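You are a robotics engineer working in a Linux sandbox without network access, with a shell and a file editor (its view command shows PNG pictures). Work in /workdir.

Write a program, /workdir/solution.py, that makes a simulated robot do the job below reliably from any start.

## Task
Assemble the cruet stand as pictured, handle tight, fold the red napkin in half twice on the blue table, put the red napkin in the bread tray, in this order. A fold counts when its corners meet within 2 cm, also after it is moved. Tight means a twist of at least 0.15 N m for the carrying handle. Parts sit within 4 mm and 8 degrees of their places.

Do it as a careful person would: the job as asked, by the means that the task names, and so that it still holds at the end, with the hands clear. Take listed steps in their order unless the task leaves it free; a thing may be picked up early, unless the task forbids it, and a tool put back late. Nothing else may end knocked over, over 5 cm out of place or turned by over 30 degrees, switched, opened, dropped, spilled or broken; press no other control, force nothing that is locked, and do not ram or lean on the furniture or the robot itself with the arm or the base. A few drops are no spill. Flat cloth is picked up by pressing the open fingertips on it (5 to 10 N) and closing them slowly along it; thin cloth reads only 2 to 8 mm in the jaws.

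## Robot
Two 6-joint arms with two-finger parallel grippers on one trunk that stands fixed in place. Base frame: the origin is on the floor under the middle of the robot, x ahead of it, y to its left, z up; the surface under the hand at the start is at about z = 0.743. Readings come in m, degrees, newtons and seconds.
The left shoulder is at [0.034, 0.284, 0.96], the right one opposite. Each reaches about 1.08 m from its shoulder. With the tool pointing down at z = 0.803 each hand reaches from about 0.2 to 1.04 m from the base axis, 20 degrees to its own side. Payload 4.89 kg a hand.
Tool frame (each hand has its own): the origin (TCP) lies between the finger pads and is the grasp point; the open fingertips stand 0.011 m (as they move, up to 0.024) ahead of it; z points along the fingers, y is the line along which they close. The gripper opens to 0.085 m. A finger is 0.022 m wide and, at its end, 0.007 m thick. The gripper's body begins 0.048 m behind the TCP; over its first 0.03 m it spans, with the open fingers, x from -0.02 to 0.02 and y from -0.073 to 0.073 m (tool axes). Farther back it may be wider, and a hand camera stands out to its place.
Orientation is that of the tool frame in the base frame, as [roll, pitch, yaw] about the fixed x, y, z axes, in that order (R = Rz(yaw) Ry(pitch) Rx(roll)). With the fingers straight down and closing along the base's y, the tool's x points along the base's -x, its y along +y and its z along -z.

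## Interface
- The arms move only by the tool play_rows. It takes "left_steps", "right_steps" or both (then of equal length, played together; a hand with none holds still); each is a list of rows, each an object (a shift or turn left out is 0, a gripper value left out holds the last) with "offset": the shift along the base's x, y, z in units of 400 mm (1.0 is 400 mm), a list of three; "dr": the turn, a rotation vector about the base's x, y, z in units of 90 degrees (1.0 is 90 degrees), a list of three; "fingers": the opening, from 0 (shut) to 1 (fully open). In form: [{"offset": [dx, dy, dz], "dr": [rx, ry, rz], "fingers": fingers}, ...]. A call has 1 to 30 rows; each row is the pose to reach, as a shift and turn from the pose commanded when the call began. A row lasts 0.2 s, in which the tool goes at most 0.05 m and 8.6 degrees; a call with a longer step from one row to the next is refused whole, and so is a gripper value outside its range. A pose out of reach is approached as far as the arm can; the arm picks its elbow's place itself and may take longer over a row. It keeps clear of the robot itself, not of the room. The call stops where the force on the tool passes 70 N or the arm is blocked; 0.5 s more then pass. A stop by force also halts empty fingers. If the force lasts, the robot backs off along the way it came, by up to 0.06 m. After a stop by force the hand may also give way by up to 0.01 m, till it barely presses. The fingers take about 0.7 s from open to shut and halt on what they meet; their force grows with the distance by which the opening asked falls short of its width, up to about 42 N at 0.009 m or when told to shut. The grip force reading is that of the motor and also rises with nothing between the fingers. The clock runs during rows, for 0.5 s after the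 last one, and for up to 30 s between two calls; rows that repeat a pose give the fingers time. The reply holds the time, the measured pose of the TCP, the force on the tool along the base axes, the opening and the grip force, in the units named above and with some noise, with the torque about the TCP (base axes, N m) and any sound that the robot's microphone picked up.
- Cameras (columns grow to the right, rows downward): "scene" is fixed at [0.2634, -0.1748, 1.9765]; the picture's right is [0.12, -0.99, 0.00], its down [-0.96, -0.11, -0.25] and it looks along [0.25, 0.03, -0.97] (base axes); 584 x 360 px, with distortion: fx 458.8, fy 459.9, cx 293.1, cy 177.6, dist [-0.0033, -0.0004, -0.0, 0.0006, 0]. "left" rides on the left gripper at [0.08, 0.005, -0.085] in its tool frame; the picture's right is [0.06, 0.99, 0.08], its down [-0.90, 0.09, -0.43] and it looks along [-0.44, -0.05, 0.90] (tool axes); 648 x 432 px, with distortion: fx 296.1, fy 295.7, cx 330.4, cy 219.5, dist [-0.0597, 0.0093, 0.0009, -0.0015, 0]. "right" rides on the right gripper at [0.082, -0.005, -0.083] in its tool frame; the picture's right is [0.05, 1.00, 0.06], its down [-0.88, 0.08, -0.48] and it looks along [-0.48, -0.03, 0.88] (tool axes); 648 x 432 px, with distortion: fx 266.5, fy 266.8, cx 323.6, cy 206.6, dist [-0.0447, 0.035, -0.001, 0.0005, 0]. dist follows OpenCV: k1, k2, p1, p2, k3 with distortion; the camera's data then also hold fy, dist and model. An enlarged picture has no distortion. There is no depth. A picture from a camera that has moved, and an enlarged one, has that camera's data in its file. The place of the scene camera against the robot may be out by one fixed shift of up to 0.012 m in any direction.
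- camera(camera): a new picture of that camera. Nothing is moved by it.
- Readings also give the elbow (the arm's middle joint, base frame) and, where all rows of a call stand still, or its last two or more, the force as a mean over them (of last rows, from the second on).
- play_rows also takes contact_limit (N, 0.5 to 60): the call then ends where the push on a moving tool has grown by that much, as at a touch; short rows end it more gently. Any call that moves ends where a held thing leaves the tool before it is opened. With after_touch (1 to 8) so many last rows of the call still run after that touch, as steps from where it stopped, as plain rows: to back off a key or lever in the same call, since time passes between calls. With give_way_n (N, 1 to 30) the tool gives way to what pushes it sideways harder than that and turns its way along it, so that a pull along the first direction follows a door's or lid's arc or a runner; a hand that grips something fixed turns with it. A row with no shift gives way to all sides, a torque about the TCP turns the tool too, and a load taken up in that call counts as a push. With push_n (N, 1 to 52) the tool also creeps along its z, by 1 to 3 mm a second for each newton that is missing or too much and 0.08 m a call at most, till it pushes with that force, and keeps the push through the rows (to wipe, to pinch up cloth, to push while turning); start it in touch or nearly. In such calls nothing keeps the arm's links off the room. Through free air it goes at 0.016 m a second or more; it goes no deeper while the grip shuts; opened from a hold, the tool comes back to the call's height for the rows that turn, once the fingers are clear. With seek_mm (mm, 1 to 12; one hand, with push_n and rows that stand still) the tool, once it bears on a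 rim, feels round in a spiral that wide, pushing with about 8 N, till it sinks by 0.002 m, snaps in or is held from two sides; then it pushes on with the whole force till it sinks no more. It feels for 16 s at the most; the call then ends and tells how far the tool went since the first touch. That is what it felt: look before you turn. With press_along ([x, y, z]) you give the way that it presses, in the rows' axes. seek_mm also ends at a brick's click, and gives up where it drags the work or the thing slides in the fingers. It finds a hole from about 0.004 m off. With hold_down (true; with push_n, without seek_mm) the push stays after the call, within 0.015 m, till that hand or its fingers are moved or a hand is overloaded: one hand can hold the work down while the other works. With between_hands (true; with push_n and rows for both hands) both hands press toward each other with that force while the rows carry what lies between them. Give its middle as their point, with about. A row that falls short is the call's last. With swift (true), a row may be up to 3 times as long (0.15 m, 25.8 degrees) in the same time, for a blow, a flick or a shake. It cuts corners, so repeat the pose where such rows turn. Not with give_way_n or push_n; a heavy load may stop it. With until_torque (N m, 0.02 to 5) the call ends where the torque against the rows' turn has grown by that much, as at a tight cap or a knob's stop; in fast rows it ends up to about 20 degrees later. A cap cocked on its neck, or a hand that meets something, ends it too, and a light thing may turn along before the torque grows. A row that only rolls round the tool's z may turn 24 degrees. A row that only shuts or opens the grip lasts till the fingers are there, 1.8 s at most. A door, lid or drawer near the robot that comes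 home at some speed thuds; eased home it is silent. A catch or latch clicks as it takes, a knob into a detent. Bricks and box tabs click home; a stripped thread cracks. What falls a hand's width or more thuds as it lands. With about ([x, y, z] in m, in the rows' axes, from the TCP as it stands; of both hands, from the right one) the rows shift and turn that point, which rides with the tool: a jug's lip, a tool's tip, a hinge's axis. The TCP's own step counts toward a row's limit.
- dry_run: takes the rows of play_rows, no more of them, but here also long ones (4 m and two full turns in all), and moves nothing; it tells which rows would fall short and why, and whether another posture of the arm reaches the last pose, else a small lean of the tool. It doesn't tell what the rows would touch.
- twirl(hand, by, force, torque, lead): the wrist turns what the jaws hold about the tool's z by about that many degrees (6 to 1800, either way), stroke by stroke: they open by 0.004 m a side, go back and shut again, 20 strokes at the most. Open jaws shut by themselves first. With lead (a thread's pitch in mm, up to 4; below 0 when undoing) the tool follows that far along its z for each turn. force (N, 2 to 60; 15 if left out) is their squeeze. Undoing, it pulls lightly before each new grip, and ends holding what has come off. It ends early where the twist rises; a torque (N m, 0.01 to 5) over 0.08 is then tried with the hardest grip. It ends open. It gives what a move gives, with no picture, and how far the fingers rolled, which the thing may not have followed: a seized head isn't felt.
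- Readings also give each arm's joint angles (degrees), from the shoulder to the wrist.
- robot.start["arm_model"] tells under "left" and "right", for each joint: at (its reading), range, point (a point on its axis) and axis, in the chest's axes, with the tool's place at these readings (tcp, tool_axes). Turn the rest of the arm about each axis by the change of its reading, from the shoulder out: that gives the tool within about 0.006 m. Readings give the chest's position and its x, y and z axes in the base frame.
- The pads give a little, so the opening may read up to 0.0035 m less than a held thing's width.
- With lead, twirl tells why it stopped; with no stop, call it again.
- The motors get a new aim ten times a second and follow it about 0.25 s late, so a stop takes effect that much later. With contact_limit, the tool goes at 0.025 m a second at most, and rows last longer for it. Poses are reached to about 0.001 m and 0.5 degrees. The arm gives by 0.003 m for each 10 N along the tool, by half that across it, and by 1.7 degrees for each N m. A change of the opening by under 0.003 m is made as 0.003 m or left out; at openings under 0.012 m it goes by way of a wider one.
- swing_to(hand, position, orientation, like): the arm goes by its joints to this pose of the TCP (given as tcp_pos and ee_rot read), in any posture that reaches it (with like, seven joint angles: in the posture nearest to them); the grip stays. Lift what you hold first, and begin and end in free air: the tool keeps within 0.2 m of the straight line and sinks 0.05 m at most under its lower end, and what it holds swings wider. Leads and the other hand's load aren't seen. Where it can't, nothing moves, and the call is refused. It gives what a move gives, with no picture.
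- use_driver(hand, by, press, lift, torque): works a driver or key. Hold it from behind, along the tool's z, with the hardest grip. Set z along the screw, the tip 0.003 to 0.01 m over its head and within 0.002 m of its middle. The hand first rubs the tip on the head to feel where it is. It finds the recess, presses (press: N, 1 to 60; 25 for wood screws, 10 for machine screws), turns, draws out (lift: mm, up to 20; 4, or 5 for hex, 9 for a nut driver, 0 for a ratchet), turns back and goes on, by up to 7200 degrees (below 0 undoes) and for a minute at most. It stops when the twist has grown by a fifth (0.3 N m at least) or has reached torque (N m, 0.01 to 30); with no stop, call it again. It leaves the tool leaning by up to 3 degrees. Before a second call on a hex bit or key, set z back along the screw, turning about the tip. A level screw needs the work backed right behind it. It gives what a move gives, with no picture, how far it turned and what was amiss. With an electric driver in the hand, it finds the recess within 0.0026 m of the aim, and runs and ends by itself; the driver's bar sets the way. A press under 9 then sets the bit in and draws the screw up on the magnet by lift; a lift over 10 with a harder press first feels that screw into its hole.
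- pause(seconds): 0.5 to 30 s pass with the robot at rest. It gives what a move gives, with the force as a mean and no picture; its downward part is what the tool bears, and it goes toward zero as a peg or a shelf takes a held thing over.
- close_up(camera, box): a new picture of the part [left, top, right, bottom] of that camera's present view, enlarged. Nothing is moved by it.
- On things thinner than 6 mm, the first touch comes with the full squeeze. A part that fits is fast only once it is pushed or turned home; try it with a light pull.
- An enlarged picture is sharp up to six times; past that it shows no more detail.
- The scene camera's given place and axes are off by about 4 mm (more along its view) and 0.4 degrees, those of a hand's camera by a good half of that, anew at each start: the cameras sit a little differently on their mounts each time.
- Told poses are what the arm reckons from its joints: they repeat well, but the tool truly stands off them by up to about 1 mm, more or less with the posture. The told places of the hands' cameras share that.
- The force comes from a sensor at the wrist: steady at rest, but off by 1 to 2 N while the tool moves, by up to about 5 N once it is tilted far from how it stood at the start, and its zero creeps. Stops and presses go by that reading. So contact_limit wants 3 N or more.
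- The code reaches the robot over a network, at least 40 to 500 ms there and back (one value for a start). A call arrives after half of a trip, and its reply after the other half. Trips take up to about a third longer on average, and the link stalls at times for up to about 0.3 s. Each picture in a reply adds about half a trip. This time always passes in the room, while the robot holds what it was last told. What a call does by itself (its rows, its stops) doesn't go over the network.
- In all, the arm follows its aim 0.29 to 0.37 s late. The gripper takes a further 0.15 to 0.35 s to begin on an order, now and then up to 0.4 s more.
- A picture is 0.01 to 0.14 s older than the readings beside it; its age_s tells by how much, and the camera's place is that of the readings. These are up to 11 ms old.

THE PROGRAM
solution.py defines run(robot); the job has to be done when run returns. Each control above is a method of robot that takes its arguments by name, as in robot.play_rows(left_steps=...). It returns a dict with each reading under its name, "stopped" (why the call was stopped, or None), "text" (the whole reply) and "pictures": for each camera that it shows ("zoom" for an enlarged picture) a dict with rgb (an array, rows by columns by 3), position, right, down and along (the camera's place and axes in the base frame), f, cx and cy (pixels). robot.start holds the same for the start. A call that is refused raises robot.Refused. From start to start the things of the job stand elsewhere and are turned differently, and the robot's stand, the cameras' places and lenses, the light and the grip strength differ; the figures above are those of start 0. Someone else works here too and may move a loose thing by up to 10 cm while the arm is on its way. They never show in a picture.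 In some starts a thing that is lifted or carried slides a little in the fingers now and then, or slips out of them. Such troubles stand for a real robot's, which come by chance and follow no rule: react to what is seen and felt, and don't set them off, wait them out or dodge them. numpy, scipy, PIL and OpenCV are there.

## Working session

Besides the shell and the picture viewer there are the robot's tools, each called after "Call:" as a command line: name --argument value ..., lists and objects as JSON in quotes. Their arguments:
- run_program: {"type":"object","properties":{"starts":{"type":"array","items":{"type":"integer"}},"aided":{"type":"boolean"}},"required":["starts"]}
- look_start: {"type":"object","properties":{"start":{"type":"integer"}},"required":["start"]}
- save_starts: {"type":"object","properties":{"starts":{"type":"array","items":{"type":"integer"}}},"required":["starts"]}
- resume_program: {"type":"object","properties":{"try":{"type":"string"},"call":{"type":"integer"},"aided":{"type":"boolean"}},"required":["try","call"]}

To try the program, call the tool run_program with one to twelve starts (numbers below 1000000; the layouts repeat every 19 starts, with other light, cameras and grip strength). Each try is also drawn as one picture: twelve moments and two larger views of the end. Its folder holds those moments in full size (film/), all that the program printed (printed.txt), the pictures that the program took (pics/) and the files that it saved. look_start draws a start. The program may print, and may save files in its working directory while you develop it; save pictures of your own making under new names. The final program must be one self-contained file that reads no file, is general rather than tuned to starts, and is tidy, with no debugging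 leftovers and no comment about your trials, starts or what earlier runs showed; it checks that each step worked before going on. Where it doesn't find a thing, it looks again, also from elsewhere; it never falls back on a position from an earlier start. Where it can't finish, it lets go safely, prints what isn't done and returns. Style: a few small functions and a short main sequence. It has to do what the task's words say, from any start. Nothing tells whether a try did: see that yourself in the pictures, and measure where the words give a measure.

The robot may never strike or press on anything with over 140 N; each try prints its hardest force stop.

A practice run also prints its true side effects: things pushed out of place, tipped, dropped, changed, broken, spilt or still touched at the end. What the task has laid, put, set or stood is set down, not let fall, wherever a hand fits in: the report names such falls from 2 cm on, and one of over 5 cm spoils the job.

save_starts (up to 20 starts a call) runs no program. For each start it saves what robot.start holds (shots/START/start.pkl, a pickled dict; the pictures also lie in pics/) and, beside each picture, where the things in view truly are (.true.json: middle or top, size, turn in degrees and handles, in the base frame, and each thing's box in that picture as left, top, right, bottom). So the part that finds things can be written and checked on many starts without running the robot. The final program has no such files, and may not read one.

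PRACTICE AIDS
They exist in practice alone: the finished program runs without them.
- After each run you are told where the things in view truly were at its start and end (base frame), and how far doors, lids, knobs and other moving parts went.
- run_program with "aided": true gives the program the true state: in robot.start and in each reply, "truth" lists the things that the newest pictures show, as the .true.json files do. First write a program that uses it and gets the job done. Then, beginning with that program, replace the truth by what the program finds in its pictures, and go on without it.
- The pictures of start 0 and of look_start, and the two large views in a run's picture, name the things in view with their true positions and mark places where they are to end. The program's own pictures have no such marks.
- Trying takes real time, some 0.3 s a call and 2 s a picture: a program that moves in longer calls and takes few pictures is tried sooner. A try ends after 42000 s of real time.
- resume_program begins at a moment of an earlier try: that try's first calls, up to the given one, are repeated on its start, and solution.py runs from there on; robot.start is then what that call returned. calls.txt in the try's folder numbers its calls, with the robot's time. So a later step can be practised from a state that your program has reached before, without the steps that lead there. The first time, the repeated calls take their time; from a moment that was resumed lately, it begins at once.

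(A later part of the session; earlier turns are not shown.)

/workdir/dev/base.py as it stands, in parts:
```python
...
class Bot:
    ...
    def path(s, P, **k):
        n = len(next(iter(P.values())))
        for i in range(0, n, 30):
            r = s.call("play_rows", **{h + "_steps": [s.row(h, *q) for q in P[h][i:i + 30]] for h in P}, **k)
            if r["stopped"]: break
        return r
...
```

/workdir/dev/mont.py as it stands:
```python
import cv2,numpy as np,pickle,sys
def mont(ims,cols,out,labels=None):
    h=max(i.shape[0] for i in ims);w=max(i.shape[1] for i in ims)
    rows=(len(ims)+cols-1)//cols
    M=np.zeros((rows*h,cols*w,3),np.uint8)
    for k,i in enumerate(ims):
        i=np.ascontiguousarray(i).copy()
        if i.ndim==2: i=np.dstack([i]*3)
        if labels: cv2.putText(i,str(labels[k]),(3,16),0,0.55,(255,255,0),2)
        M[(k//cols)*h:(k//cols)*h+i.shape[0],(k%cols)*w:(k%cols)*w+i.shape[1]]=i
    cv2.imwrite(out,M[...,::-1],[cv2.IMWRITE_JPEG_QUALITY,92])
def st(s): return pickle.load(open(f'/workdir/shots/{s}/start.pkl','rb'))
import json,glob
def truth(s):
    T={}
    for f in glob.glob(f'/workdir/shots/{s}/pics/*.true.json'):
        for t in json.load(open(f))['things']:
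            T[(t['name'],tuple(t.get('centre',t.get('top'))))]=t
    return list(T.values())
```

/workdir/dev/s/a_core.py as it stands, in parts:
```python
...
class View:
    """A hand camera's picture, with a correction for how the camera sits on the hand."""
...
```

Call:
run_program --starts '[30,20,36,37,22,27,32,35]' --aided true

```text
start 30: the program ran to its end; ended at 142 s after 81 calls; force stops 0; side effects: none; picture: runs/025_start30/film.png
truly, at the start (base frame, m): cruet stand middle [0.721, 0.424, 0.764], turned -88.0 degrees; oil cruet middle [0.508, 0.482, 0.793], turned 85.0 degrees; vinegar cruet middle [0.551, 0.619, 0.793], turned 11.0 degrees; salt pot middle [0.761, 0.587, 0.772], turned -62.0 degrees; paprika pot middle [0.598, 0.398, 0.772], turned -116.0 degrees; cork stopper middle [0.604, 0.552, 0.757], turned 59.0 degrees; cork stopper middle [0.615, 0.276, 0.757], turned 59.0 degrees; carrying handle middle [0.585, 0.449, 0.809], turned -111.0 degrees; red napkin middle [0.649, 0.08, 0.746], its own corners [[0.489, 0.254, 0.746], [0.478, -0.069, 0.746], [0.8, -0.087, 0.746], [0.812, 0.236, 0.746]], 100% lying open; blue table top [0.751, 0.111, 0.745], turned -87.0 degrees; bread tray inside top [0.729, -0.218, 0.751], turned -92.0 degrees; bread tray middle [0.729, -0.218, 0.758], turned -92.0 degrees; fig jar middle [0.464, 0.801, 0.81], turned -114.0 degrees; red tape gun middle [0.601, 0.738, 0.774], turned 24.0 degrees
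truly, at the end (base frame, m): cruet stand middle [0.721, 0.424, 0.764], turned -88.0 degrees; oil cruet middle [0.508, 0.482, 0.793], turned 85.0 degrees; vinegar cruet middle [0.551, 0.619, 0.793], turned 11.0 degrees; salt pot middle [0.761, 0.587, 0.772], turned -62.0 degrees; paprika pot middle [0.598, 0.398, 0.772], turned -116.0 degrees; cork stopper middle [0.604, 0.552, 0.757], turned 59.0 degrees; cork stopper middle [0.615, 0.276, 0.757], turned 59.0 degrees; carrying handle middle [0.585, 0.449, 0.809], turned -111.0 degrees; red napkin middle [0.649, 0.08, 0.746], its own corners [[0.489, 0.254, 0.746], [0.478, -0.069, 0.746], [0.8, -0.087, 0.746], [0.812, 0.236, 0.746]], 100% lying open; blue table top [0.751, 0.111, 0.745], turned -87.0 degrees; bread tray inside top [0.729, -0.218, 0.751], turned -92.0 degrees; cruet leaflet middle [0.929, 0.41, 0.87], turned -85.0 degrees
truly, parts that move: brown carton back top flap turns from 90 (shut) to 0 (open) degrees: 0 at the start, 0 to 0 on the way, 0 at the end; brown carton back wall turns from 90 (shut) to 0 (open) degrees: 178 at the start, 178 to 178 on the way, 178 at the end; brown carton right bottom flap turns from 90 (shut) to 0 (open) degrees: -0 at the start, -0 to -0 on the way, -0 at the end; brown carton back bottom flap turns from 90 (shut) to 0 (open) degrees: 0 at the start, 0 to 0 on the way, 0 at the end
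True
(np.float64(-4.215631880509363), np.float64(0.09466005043450143)) [4.3, 29.1, 0.0, 56.6, 70.7, 89.2, 4.1]
(np.float64(4.094403874224241), np.float64(0.09410231262456592)) [4.2, 29.1, 0.0, 56.5, 70.4, 88.9, 4.1]

start 20: the program ran to its end; ended at 132 s after 81 calls; force stops 0; side effects: none; picture: runs/025_start20/film.png
truly, at the start (base frame, m): cruet stand middle [0.857, 0.208, 0.753], turned -96.0 degrees; oil cruet middle [0.894, 0.345, 0.782], turned 122.0 degrees; vinegar cruet middle [0.723, 0.259, 0.782], turned 52.0 degrees; salt pot middle [0.661, 0.138, 0.761], turned 50.0 degrees; paprika pot middle [0.645, 0.358, 0.761], turned -146.0 degrees; cork stopper middle [0.733, 0.132, 0.746], turned 115.0 degrees; cork stopper middle [0.585, 0.222, 0.746], turned -66.0 degrees; carrying handle middle [0.817, 0.378, 0.798], turned -111.0 degrees; red napkin middle [0.766, -0.105, 0.735], its own corners [[0.603, 0.066, 0.735], [0.597, -0.256, 0.735], [0.92, -0.269, 0.735], [0.926, 0.054, 0.735]], 100% lying open; blue table top [0.85, -0.074, 0.735], turned -92.0 degrees; bread tray inside top [0.709, -0.395, 0.74], turned -107.0 degrees; bread tray middle [0.709, -0.395, 0.747], turned -107.0 degrees
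truly, at the end (base frame, m): cruet stand middle [0.857, 0.208, 0.753], turned -96.0 degrees; oil cruet middle [0.894, 0.345, 0.782], turned 122.0 degrees; vinegar cruet middle [0.723, 0.259, 0.782], turned 52.0 degrees; salt pot middle [0.661, 0.138, 0.761], turned 50.0 degrees; paprika pot middle [0.645, 0.358, 0.761], turned -146.0 degrees; cork stopper middle [0.733, 0.132, 0.746], turned 115.0 degrees; cork stopper middle [0.585, 0.222, 0.746], turned -66.0 degrees; carrying handle middle [0.817, 0.378, 0.798], turned -111.0 degrees; red napkin middle [0.766, -0.105, 0.735], its own corners [[0.603, 0.066, 0.735], [0.597, -0.256, 0.735], [0.92, -0.269, 0.735], [0.926, 0.054, 0.735]], 100% lying open; blue table top [0.85, -0.074, 0.735], turned -92.0 degrees; bread tray inside top [0.709, -0.395, 0.74], turned -107.0 degrees; bread tray middle [0.709, -0.395, 0.747], turned -107.0 degrees
True
(np.float64(-4.09669450300828), np.float64(0.09595763707225236)) [4.2, 28.8, 0.0, 57.0, 70.8, 89.0, 4.0]
(np.float64(3.7754806681221), np.float64(0.09937559047027844)) [3.8, 28.1, 0.0, 58.0, 71.4, 89.0, 3.7]

start 36: the program ran to its end; ended at 117 s after 81 calls; force stops 0; side effects: none; picture: runs/025_start36/film.png
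truly, at the start (base frame, m): cruet stand middle [0.787, 0.253, 0.756], turned -45.0 degrees; oil cruet middle [0.874, 0.432, 0.785], turned 78.0 degrees; vinegar cruet middle [0.572, 0.368, 0.785], turned -47.0 degrees; salt pot middle [0.598, 0.198, 0.764], turned -124.0 degrees; paprika pot middle [0.667, 0.437, 0.764], turned 159.0 degrees; cork stopper middle [0.596, 0.269, 0.749], turned 175.0 degrees; cork stopper middle [0.542, 0.229, 0.749], turned -105.0 degrees; carrying handle middle [0.794, 0.402, 0.8], turned -55.0 degrees; red napkin middle [0.724, -0.051, 0.738], its own corners [[0.573, 0.132, 0.738], [0.544, -0.19, 0.738], [0.865, -0.226, 0.738], [0.894, 0.096, 0.738]], 100% lying open; blue table top [0.806, -0.015, 0.738], turned -91.0 degrees; bread tray inside top [0.724, -0.34, 0.743], turned -94.0 degrees; bread tray middle [0.724, -0.34, 0.75], turned -94.0 degrees; tumbler middle [0.622, 0.66, 0.784], turned 26.0 degrees; red tape gun middle [0.75, 0.701, 0.767], turned -42.0 degrees; cruet leaflet middle [1.017, 0.252, 0.865], turned -92.0 degrees
truly, at the end (base frame, m): cruet stand middle [0.787, 0.253, 0.756], turned -45.0 degrees; oil cruet middle [0.874, 0.432, 0.785], turned 78.0 degrees; vinegar cruet middle [0.572, 0.368, 0.785], turned -47.0 degrees; salt pot middle [0.598, 0.198, 0.764], turned -124.0 degrees; paprika pot middle [0.667, 0.437, 0.764], turned 159.0 degrees; cork stopper middle [0.596, 0.269, 0.749], turned 175.0 degrees; cork stopper middle [0.542, 0.229, 0.749], turned -105.0 degrees; carrying handle middle [0.794, 0.402, 0.8], turned -55.0 degrees; red napkin middle [0.724, -0.051, 0.738], its own corners [[0.573, 0.132, 0.738], [0.544, -0.19, 0.738], [0.865, -0.226, 0.738], [0.894, 0.096, 0.738]], 100%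 lying open; blue table top [0.806, -0.015, 0.738], turned -91.0 degrees; bread tray inside top [0.724, -0.34, 0.743], turned -94.0 degrees; bread tray middle [0.724, -0.34, 0.75], turned -94.0 degrees
True
(np.float64(-3.4995401306641725), np.float64(0.10110396439124614)) [3.6, 28.2, 0.0, 58.4, 71.7, 89.2, 3.4]
(np.float64(3.8340535611022233), np.float64(0.10154198790863989)) [3.9, 27.8, 0.0, 58.7, 71.5, 89.0, 3.7]

start 37: the program ran to its end; ended at 128 s after 81 calls; force stops 0; side effects: none; picture: runs/025_start37/film.png
truly, at the start (base frame, m): cruet stand middle [0.811, 0.261, 0.753], turned 86.0 degrees; oil cruet middle [0.925, 0.454, 0.78], turned 138.0 degrees; vinegar cruet middle [0.784, 0.437, 0.78], turned -35.0 degrees; salt pot middle [0.624, 0.268, 0.76], turned -4.0 degrees; paprika pot middle [0.706, 0.268, 0.76], turned 50.0 degrees; cork stopper middle [0.693, 0.35, 0.746], turned -9.0 degrees; cork stopper middle [0.614, 0.385, 0.746], turned 142.0 degrees; carrying handle middle [0.801, 0.39, 0.795], turned -80.0 degrees; red napkin middle [0.792, -0.049, 0.736], its own corners [[0.637, 0.129, 0.736], [0.617, -0.193, 0.736], [0.938, -0.22, 0.736], [0.958, 0.103, 0.736]], 100% lying open; blue table top [0.878, -0.014, 0.736], turned -91.0 degrees; bread tray inside top [0.799, -0.356, 0.74], turned -115.0 degrees
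truly, at the end (base frame, m): cruet stand middle [0.811, 0.261, 0.753], turned 86.0 degrees; oil cruet middle [0.925, 0.454, 0.78], turned 138.0 degrees; vinegar cruet middle [0.784, 0.437, 0.78], turned -35.0 degrees; salt pot middle [0.624, 0.268, 0.76], turned -4.0 degrees; paprika pot middle [0.706, 0.268, 0.76], turned 50.0 degrees; cork stopper middle [0.693, 0.35, 0.746], turned -9.0 degrees; cork stopper middle [0.614, 0.385, 0.746], turned 142.0 degrees; carrying handle middle [0.801, 0.39, 0.795], turned -80.0 degrees; red napkin middle [0.792, -0.049, 0.736], its own corners [[0.637, 0.129, 0.736], [0.617, -0.193, 0.736], [0.938, -0.22, 0.736], [0.958, 0.103, 0.736]], 100% lying open; blue table top [0.878, -0.014, 0.736], turned -91.0 degrees; bread tray inside top [0.799, -0.356, 0.74], turned -115.0 degrees; syrup bottle middle [0.633, 0.662, 0.801], turned 96.0 degrees; red tape gun middle [0.773, 0.667, 0.764], turned 40.0 degrees
truly, parts that move: brown carton right wall turns from 90 (shut) to 0 (open) degrees: 2 at the start, 2 to 2 on the way, 2 at the end; brown carton right bottom flap turns from 90 (shut) to 0 (open) degrees: -0 at the start, -0 to -0 on the way, -0 at the end; brown carton back wall turns from 90 (shut) to 0 (open) degrees: 178 at the start, 178 to 178 on the way, 178 at the end
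True
(np.float64(-3.1075421455008723), np.float64(0.1001838534652062)) [3.3, 28.0, 0.0, 58.3, 71.4, 89.1, 3.0]
(np.float64(3.394714256068653), np.float64(0.10375882625978394)) [3.4, 26.9, 0.0, 59.3, 71.4, 89.2, 3.3]

start 22: the program ran to its end; ended at 156 s after 81 calls; force stops 0; side effects: none; picture: runs/025_start22/film.png
truly, at the start (base frame, m): cruet stand middle [0.766, 0.242, 0.765], turned -93.0 degrees; oil cruet middle [0.637, 0.208, 0.795], turned -175.0 degrees; vinegar cruet middle [0.552, 0.315, 0.795], turned -93.0 degrees; salt pot middle [0.508, 0.183, 0.773], turned -155.0 degrees; paprika pot middle [0.619, 0.441, 0.773], turned -171.0 degrees; cork stopper middle [0.474, 0.315, 0.758], turned 163.0 degrees; cork stopper middle [0.543, 0.399, 0.758], turned 164.0 degrees; carrying handle middle [0.72, 0.397, 0.811], turned -141.0 degrees; red napkin middle [0.681, -0.067, 0.747], its own corners [[0.509, 0.095, 0.747], [0.521, -0.228, 0.747], [0.844, -0.222, 0.747], [0.832, 0.101, 0.747]], 100% lying open; blue table top [0.76, -0.032, 0.746], turned -89.0 degrees; bread tray inside top [0.745, -0.386, 0.751], turned -66.0 degrees; craft bottle middle [0.514, 0.587, 0.802], turned 176.0 degrees; red tape gun middle [0.602, 0.654, 0.775], turned -26.0 degrees; tumbler middle [0.768, 0.667, 0.792], turned -23.0 degrees; bread tray middle [0.745, -0.386, 0.758], turned -66.0 degrees
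truly, at the end (base frame, m): cruet stand middle [0.766, 0.242, 0.765], turned -93.0 degrees; oil cruet middle [0.637, 0.208, 0.795], turned -175.0 degrees; vinegar cruet middle [0.552, 0.315, 0.795], turned -93.0 degrees; salt pot middle [0.508, 0.183, 0.773], turned -155.0 degrees; paprika pot middle [0.619, 0.441, 0.773], turned -171.0 degrees; cork stopper middle [0.474, 0.315, 0.758], turned 163.0 degrees; cork stopper middle [0.543, 0.399, 0.758], turned 164.0 degrees; carrying handle middle [0.72, 0.397, 0.811], turned -141.0 degrees; red napkin middle [0.681, -0.067, 0.747], its own corners [[0.509, 0.095, 0.747], [0.521, -0.228, 0.747], [0.844, -0.222, 0.747], [0.832, 0.101, 0.747]], 100% lying open; blue table top [0.76, -0.032, 0.746], turned -89.0 degrees; bread tray inside top [0.745, -0.386, 0.751], turned -66.0 degrees; craft bottle middle [0.514, 0.587, 0.802], turned 176.0 degrees; red tape gun middle [0.602, 0.654, 0.775], turned -26.0 degrees; bread tray middle [0.745, -0.386, 0.758], turned -66.0 degrees
truly, parts that move: brown carton right wall turns from 90 (shut) to 0 (open) degrees: 2 at the start, 2 to 2 on the way, 2 at the end; brown carton right bottom flap turns from 90 (shut) to 0 (open) degrees: -0 at the start, -0 to -0 on the way, -0 at the end; brown carton back wall turns from 90 (shut) to 0 (open) degrees: 178 at the start, 178 to 178 on the way, 178 at the end; brown carton back bottom flap turns from 90 (shut) to 0 (open) degrees: 0 at the start, 0 to 0 on the way, 0 at the end; brown carton back top flap turns from 90 (shut) to 0 (open) degrees: 0 at the start, 0 to 0 on the way, 0 at the end
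True
(np.float64(-4.0784686000393435), np.float64(0.09893313114780189)) [4.2, 27.7, 0.0, 57.8, 70.5, 89.3, 4.0]
(np.float64(3.7017958638799087), np.float64(0.10294364412364576)) [3.8, 27.7, 0.0, 59.0, 71.6, 89.0, 3.6]

start 27: the program ran to its end; ended at 137 s after 81 calls; force stops 0; side effects: none; picture: runs/025_start27/film.png
truly, at the start (base frame, m): cruet stand middle [0.744, 0.331, 0.762], turned -98.0 degrees; oil cruet middle [0.513, 0.396, 0.789], turned 149.0 degrees; vinegar cruet middle [0.817, 0.512, 0.789], turned 54.0 degrees; salt pot middle [0.599, 0.421, 0.769], turned -115.0 degrees; paprika pot middle [0.484, 0.145, 0.769], turned 166.0 degrees; cork stopper middle [0.708, 0.224, 0.755], turned -158.0 degrees; cork stopper middle [0.651, 0.374, 0.755], turned -152.0 degrees; carrying handle middle [0.677, 0.483, 0.804], turned -117.0 degrees; red napkin middle [0.683, 0.025, 0.744], its own corners [[0.509, 0.185, 0.745], [0.525, -0.138, 0.745], [0.847, -0.129, 0.745], [0.832, 0.194, 0.745]], 100% lying open; blue table top [0.763, 0.064, 0.744], turned -90.0 degrees; bread tray inside top [0.662, -0.266, 0.749], turned -83.0 degrees; syrup bottle middle [0.5, 0.696, 0.81], turned -120.0 degrees; bread tray middle [0.662, -0.266, 0.757], turned -83.0 degrees; craft bottle middle [0.691, 0.698, 0.8], turned -38.0 degrees
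truly, at the end (base frame, m): cruet stand middle [0.744, 0.331, 0.762], turned -98.0 degrees; oil cruet middle [0.513, 0.396, 0.789], turned 149.0 degrees; vinegar cruet middle [0.817, 0.512, 0.789], turned 54.0 degrees; salt pot middle [0.599, 0.421, 0.769], turned -115.0 degrees; paprika pot middle [0.484, 0.145, 0.769], turned 166.0 degrees; cork stopper middle [0.708, 0.224, 0.755], turned -158.0 degrees; cork stopper middle [0.651, 0.374, 0.755], turned -152.0 degrees; carrying handle middle [0.677, 0.483, 0.804], turned -117.0 degrees; red napkin middle [0.683, 0.025, 0.744], its own corners [[0.509, 0.185, 0.745], [0.525, -0.138, 0.745], [0.847, -0.129, 0.745], [0.832, 0.194, 0.745]], 100% lying open; blue table top [0.763, 0.064, 0.744], turned -90.0 degrees; bread tray inside top [0.662, -0.266, 0.749], turned -83.0 degrees; syrup bottle middle [0.5, 0.696, 0.81], turned -120.0 degrees; craft bottle middle [0.691, 0.698, 0.8], turned -38.0 degrees; bread tray middle [0.662, -0.266, 0.757], turned -83.0 degrees; cruet leaflet middle [0.967, 0.345, 0.874], turned -87.0 degrees
True
(np.float64(-4.071319473162646), np.float64(0.09767256004307179)) [4.0, 28.1, 0.0, 57.5, 70.6, 89.1, 4.0]
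(np.float64(4.31436620768315), np.float64(0.0985570237686163)) [4.4, 28.0, 0.0, 57.8, 71.0, 89.0, 4.3]

start 32: the program ran to its end; ended at 143 s after 81 calls; force stops 0; side effects: none; picture: runs/025_start32/film.png
truly, at the start (base frame, m): cruet stand middle [0.808, 0.219, 0.758], turned -96.0 degrees; oil cruet middle [0.629, 0.276, 0.787], turned -94.0 degrees; vinegar cruet middle [0.649, 0.361, 0.787], turned 73.0 degrees; salt pot middle [0.822, 0.354, 0.765], turned -68.0 degrees; paprika pot middle [0.51, 0.164, 0.765], turned -99.0 degrees; cork stopper middle [0.576, 0.225, 0.75], turned -53.0 degrees; cork stopper middle [0.617, 0.439, 0.75], turned -132.0 degrees; carrying handle middle [0.793, 0.418, 0.803], turned -97.0 degrees; red napkin middle [0.679, -0.047, 0.739], its own corners [[0.536, 0.141, 0.739], [0.494, -0.18, 0.739], [0.814, -0.228, 0.739], [0.855, 0.093, 0.739]], 100% lying open; blue table top [0.776, -0.018, 0.738], turned -94.0 degrees; bread tray inside top [0.607, -0.363, 0.744], turned -75.0 degrees; fig jar middle [0.573, 0.687, 0.803], turned 166.0 degrees; bread tray middle [0.607, -0.363, 0.752], turned -75.0 degrees
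truly, at the end (base frame, m): cruet stand middle [0.808, 0.219, 0.758], turned -96.0 degrees; oil cruet middle [0.629, 0.276, 0.787], turned -94.0 degrees; vinegar cruet middle [0.649, 0.361, 0.787], turned 73.0 degrees; salt pot middle [0.822, 0.354, 0.765], turned -68.0 degrees; paprika pot middle [0.51, 0.164, 0.765], turned -99.0 degrees; cork stopper middle [0.576, 0.225, 0.75], turned -53.0 degrees; cork stopper middle [0.617, 0.439, 0.75], turned -132.0 degrees; carrying handle middle [0.793, 0.418, 0.803], turned -97.0 degrees; red napkin middle [0.679, -0.047, 0.739], its own corners [[0.536, 0.141, 0.739], [0.494, -0.18, 0.739], [0.814, -0.228, 0.739], [0.855, 0.093, 0.739]], 100% lying open; blue table top [0.776, -0.018, 0.738], turned -94.0 degrees; bread tray inside top [0.607, -0.363, 0.744], turned -75.0 degrees; fig jar middle [0.573, 0.687, 0.803], turned 166.0 degrees; bread tray middle [0.607, -0.363, 0.752], turned -75.0 degrees; red tape gun middle [0.768, 0.646, 0.767], turned 24.0 degrees
truly, parts that move: brown carton right wall turns from 90 (shut) to 0 (open) degrees: 2 at the start, 2 to 2 on the way, 2 at the end; brown carton right bottom flap turns from 90 (shut) to 0 (open) degrees: -0 at the start, -0 to -0 on the way, -0 at the end
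True
(np.float64(-3.4270160005191883), np.float64(0.09685612762286067)) [3.6, 28.3, 0.0, 57.2, 70.5, 89.0, 3.4]
(np.float64(3.986944382128115), np.float64(0.09767148966904615)) [4.1, 28.8, 0.0, 57.5, 71.4, 88.9, 3.9]

start 35: the program ran to its end; ended at 130 s after 81 calls; force stops 0; side effects: none; picture: runs/025_start35/film.png
truly, at the start (base frame, m): cruet stand middle [0.73, 0.119, 0.759], turned -86.0 degrees; oil cruet middle [0.466, 0.137, 0.788], turned 18.0 degrees; vinegar cruet middle [0.664, 0.331, 0.788], turned 19.0 degrees; salt pot middle [0.612, 0.182, 0.766], turned 172.0 degrees; paprika pot middle [0.615, 0.245, 0.766], turned -148.0 degrees; cork stopper middle [0.608, 0.085, 0.752], turned -62.0 degrees; cork stopper middle [0.607, 0.358, 0.752], turned 164.0 degrees; carrying handle middle [0.681, 0.254, 0.803], turned -78.0 degrees; red napkin middle [0.658, -0.156, 0.741], its own corners [[0.5, 0.02, 0.741], [0.484, -0.303, 0.741], [0.807, -0.325, 0.741], [0.822, -0.002, 0.741]], 100% lying open; blue table top [0.74, -0.119, 0.74], turned -94.0 degrees; bread tray inside top [0.618, -0.486, 0.746], turned -86.0 degrees; red tape gun middle [0.693, 0.593, 0.769], turned -5.0 degrees; bread tray middle [0.618, -0.486, 0.754], turned -86.0 degrees; cruet leaflet middle [0.968, 0.108, 0.866], turned -92.0 degrees; address book middle [0.971, 0.529, 0.746], turned -27.0 degrees
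truly, at the end (base frame, m): cruet stand middle [0.73, 0.119, 0.759], turned -86.0 degrees; oil cruet middle [0.466, 0.137, 0.788], turned 18.0 degrees; vinegar cruet middle [0.664, 0.331, 0.788], turned 19.0 degrees; salt pot middle [0.612, 0.182, 0.766], turned 172.0 degrees; paprika pot middle [0.615, 0.245, 0.766], turned -148.0 degrees; cork stopper middle [0.608, 0.085, 0.752], turned -62.0 degrees; cork stopper middle [0.607, 0.358, 0.752], turned 164.0 degrees; carrying handle middle [0.681, 0.254, 0.803], turned -78.0 degrees; red napkin middle [0.658, -0.156, 0.741], its own corners [[0.5, 0.02, 0.741], [0.484, -0.303, 0.741], [0.807, -0.325, 0.741], [0.822, -0.002, 0.741]], 100% lying open; blue table top [0.74, -0.119, 0.74], turned -94.0 degrees; bread tray inside top [0.618, -0.486, 0.746], turned -86.0 degrees; bread tray middle [0.618, -0.486, 0.754], turned -86.0 degrees; red tape gun middle [0.693, 0.593, 0.769], turned -5.0 degrees
truly, parts that move: brown carton right bottom flap turns from 90 (shut) to 0 (open) degrees: -0 at the start, -0 to -0 on the way, -0 at the end; brown carton back bottom flap turns from 90 (shut) to 0 (open) degrees: 0 at the start, 0 to 0 on the way, 0 at the end; brown carton back top flap turns from 90 (shut) to 0 (open) degrees: 0 at the start, 0 to 0 on the way, 0 at the end
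True
(np.float64(-3.9588745309618503), np.float64(0.10015617908800079)) [4.0, 27.8, 0.0, 58.3, 71.2, 89.0, 3.9]
(np.float64(3.896227893174853), np.float64(0.10105570309459788)) [4.0, 27.6, 0.0, 58.4, 71.3, 89.0, 3.8]
```

```bash
cd /workdir && cat > dev/lg.py <<'E'
import sys;sys.path.insert(0,'/workdir/dev');sys.path.insert(0,'/workdir/dev/s')
from mont import *
np.set_printoptions(precision=4, suppress=True, linewidth=200, legacy='1.25')
for _f in sorted(glob.glob('/workdir/dev/s/[a-w]_*.py')): exec(compile(open(_f).read(),_f,'exec'))
def runs(pat): return [d for p in pat.split(',') for d in sorted(glob.glob('/workdir/runs/%s*'%p))]
def load(d): return pickle.load(open(d+'/log2.pkl','rb'))
def view(l,mount=None):
    p=dict(l['pic']); p['rgb']=cv2.imdecode(p['rgb'],1); return View(p,l['rot'],l['mount'] if mount is None else mount)
def u8(a): return np.clip(np.nan_to_num(a*(255 if a.dtype==bool else 1)),0,255).astype(np.uint8)
def rs(a,s): return cv2.resize(u8(a),None,fx=s,fy=s,interpolation=cv2.INTER_AREA)
def fit(a,n): return rs(a,n/max(a.shape[:2]))
if __name__=='__main__':
    ims=[];lab=[]
    for d in runs(sys.argv[1]):
        for i,l in enumerate(load(d)['log']):
            tag=l['tag']
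            if eval(sys.argv[4]): ims.append(fit(view(l).picture['rgb'],int(sys.argv[3]))); lab.append('%s:%d'%(d.split('start')[-1],i))
    mont(ims,int(sys.argv[2]),'/workdir/v/a.jpg',lab)
E
python dev/lg.py 025 4 480 "tag=='wide'"; cp v/a.jpg v/b.jpg; python dev/lg.py 025 8 230 "tag.startswith('top')"
```

```text
(no output)
```

View /workdir/v/b.jpg

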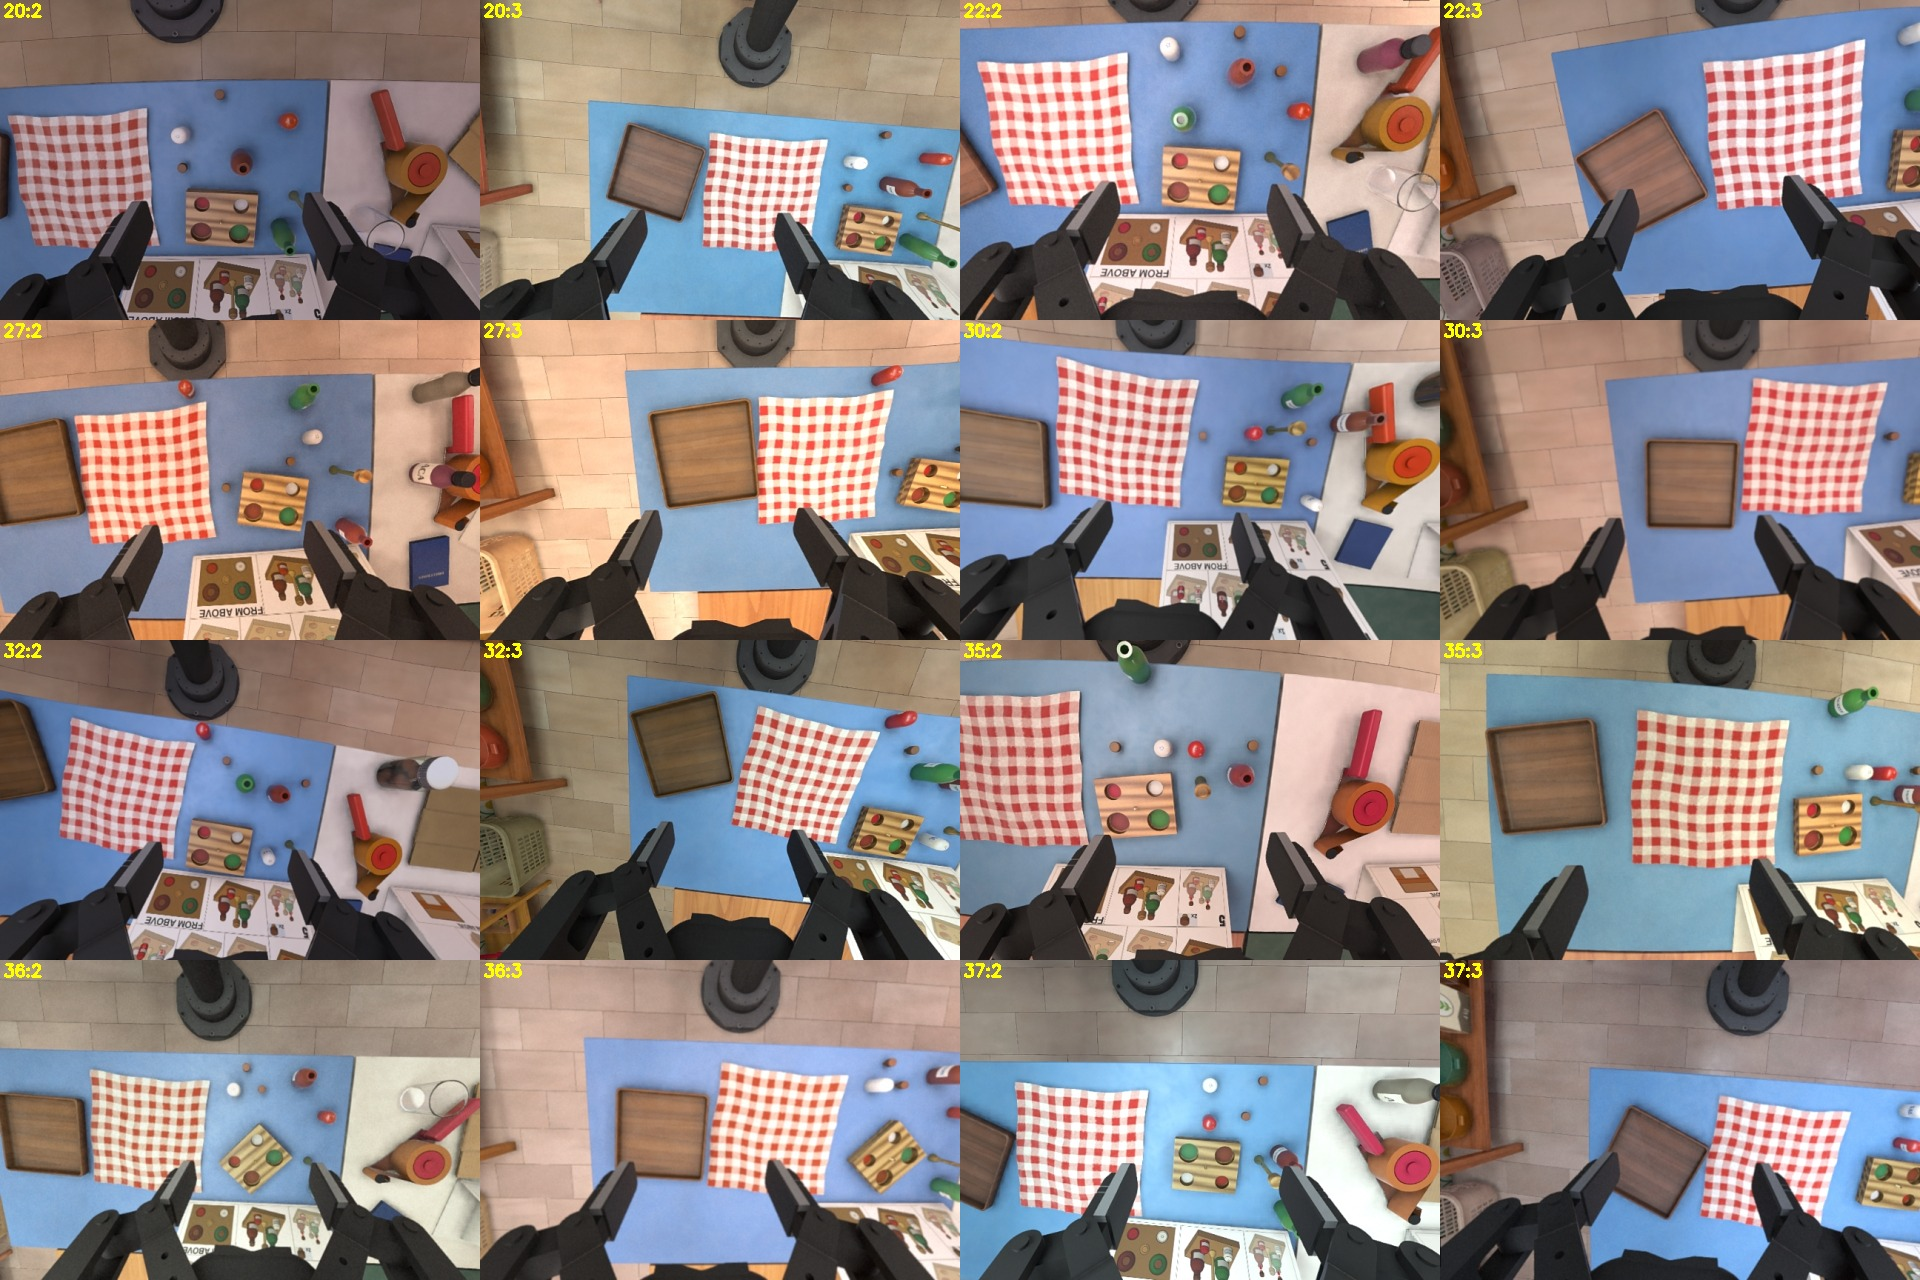

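View /workdir/v/a.jpg

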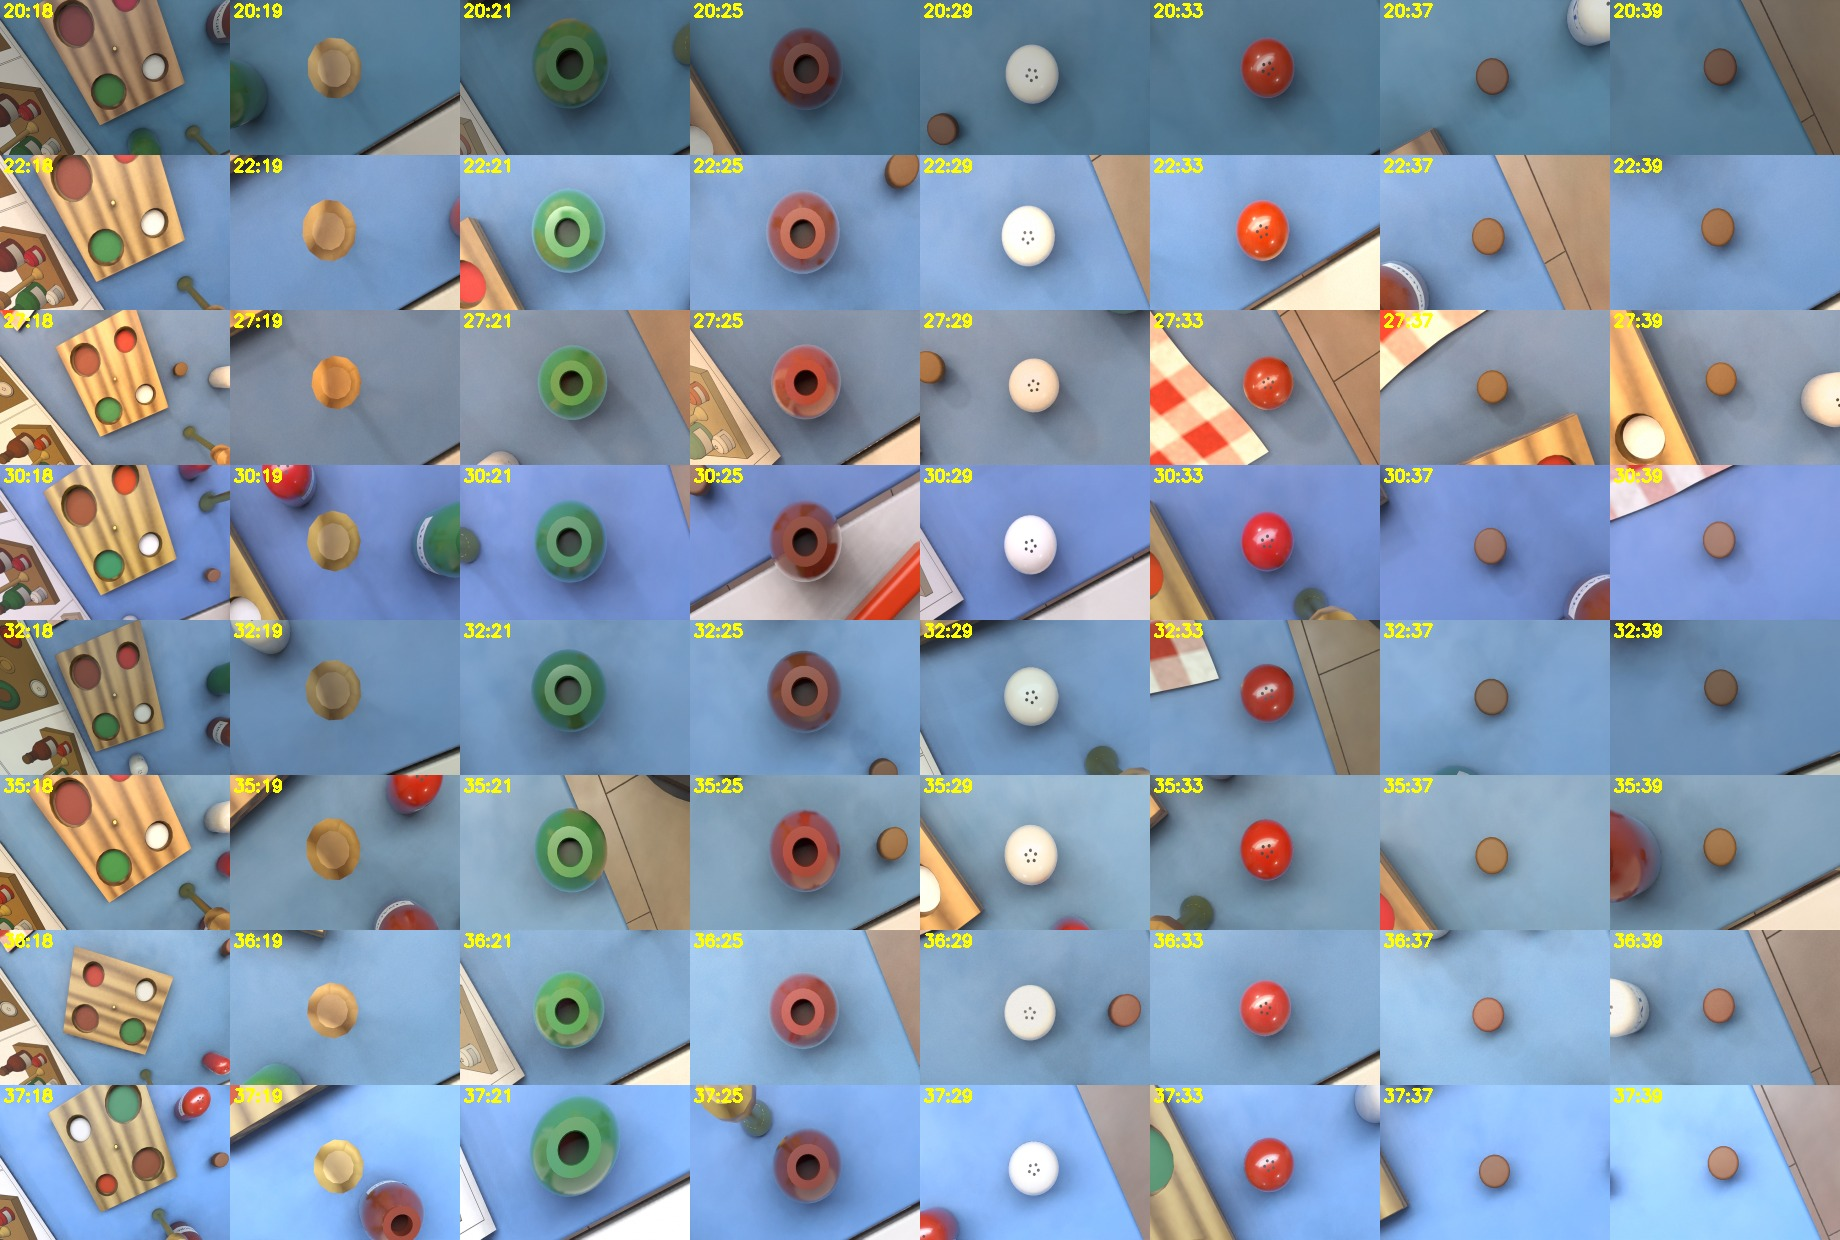

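```bash
cd /workdir && python dev/lg.py 025_start20,025_start27,025_start37 6 320 "tag.startswith('side') and tag.endswith(('cruet','pot'))"; python - <<'E'
import sys;sys.path.insert(0,'dev')
from lg import *
for d in runs('025'):
    T=load(d)['log'][-1]['truth']; print(d[-7:],{k[:5]:(v[0]['size'],v[0]['yaw']) for k,v in T.items() if k in ('cruet stand','oil cruet','salt pot','cork stopper','carrying handle')})
print(T['oil cruet'],T['cruet stand'],T.get('cruet leaflet'))
E
```

```text
start20 {'cruet': ([0.157, 0.13, 0.037], -96.0), 'oil c': ([0.046, 0.046, 0.094], 122.0), 'salt ': ([0.032, 0.032, 0.052], 50.0), 'cork ': ([0.021, 0.021, 0.023], 115.0), 'carry': ([0.027, 0.027, 0.126], -111.0)}
start22 {'cruet': ([0.162, 0.133, 0.038], -93.0), 'oil c': ([0.047, 0.047, 0.097], -175.0), 'salt ': ([0.033, 0.033, 0.054], -155.0), 'cork ': ([0.021, 0.021, 0.023], 163.0), 'carry': ([0.027, 0.027, 0.129], -141.0)}
start27 {'cruet': ([0.15, 0.124, 0.036], -98.0), 'oil c': ([0.044, 0.044, 0.09], 149.0), 'salt ': ([0.031, 0.031, 0.05], -115.0), 'cork ': ([0.02, 0.02, 0.022], -158.0), 'carry': ([0.025, 0.025, 0.12], -117.0)}
start30 {'cruet': ([0.158, 0.131, 0.038], -88.0), 'oil c': ([0.046, 0.046, 0.095], 85.0), 'salt ': ([0.033, 0.033, 0.052], -62.0), 'cork ': ([0.021, 0.021, 0.023], 59.0), 'carry': ([0.027, 0.027, 0.127], -111.0)}
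start32 {'cruet': ([0.162, 0.133, 0.038], -96.0), 'oil c': ([0.048, 0.048, 0.097], -94.0), 'salt ': ([0.033, 0.033, 0.054], -68.0), 'cork ': ([0.021, 0.021, 0.023], -53.0), 'carry': ([0.027, 0.027, 0.129], -97.0)}
start35 {'cruet': ([0.158, 0.13, 0.037], -86.0), 'oil c': ([0.046, 0.046, 0.095], 18.0), 'salt ': ([0.032, 0.032, 0.052], 172.0), 'cork ': ([0.021, 0.021, 0.023], -62.0), 'carry': ([0.027, 0.027, 0.126], -78.0)}
start36 {'cruet': ([0.156, 0.129, 0.037], -45.0), 'oil c': ([0.046, 0.046, 0.094], 78.0), 'salt ': ([0.032, 0.032, 0.052], -124.0), 'cork ': ([0.021, 0.021, 0.022], 175.0), 'carry': ([0.026, 0.026, 0.125], -55.0)}
start37 {'cruet': ([0.15, 0.123, 0.036], 86.0), 'oil c': ([0.044, 0.044, 0.09], 138.0), 'salt ': ([0.031, 0.031, 0.05], -4.0), 'cork ': ([0.02, 0.02, 0.022], -9.0), 'carry': ([0.025, 0.025, 0.12], -80.0)}
[{'name': 'oil cruet', 'centre': [0.925, 0.454, 0.78], 'size': [0.044, 0.044, 0.09], 'yaw': 138.0, 'tilt': 0, 'foot_top_z': [0.735, 0.825]}] [{'name': 'cruet stand', 'centre': [0.811, 0.261, 0.753], 'size': [0.15, 0.123, 0.036], 'yaw': 86.0, 'tilt': 0, 'foot_top_z': [0.735, 0.771]}] [{'name': 'cruet leaflet', 'centre': [1.072, 0.249, 0.872], 'size': [0.433, 0.199, 0.274], 'yaw': -94.0, 'tilt': 0, 'foot_top_z': [0.735, 1.009]}]
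```

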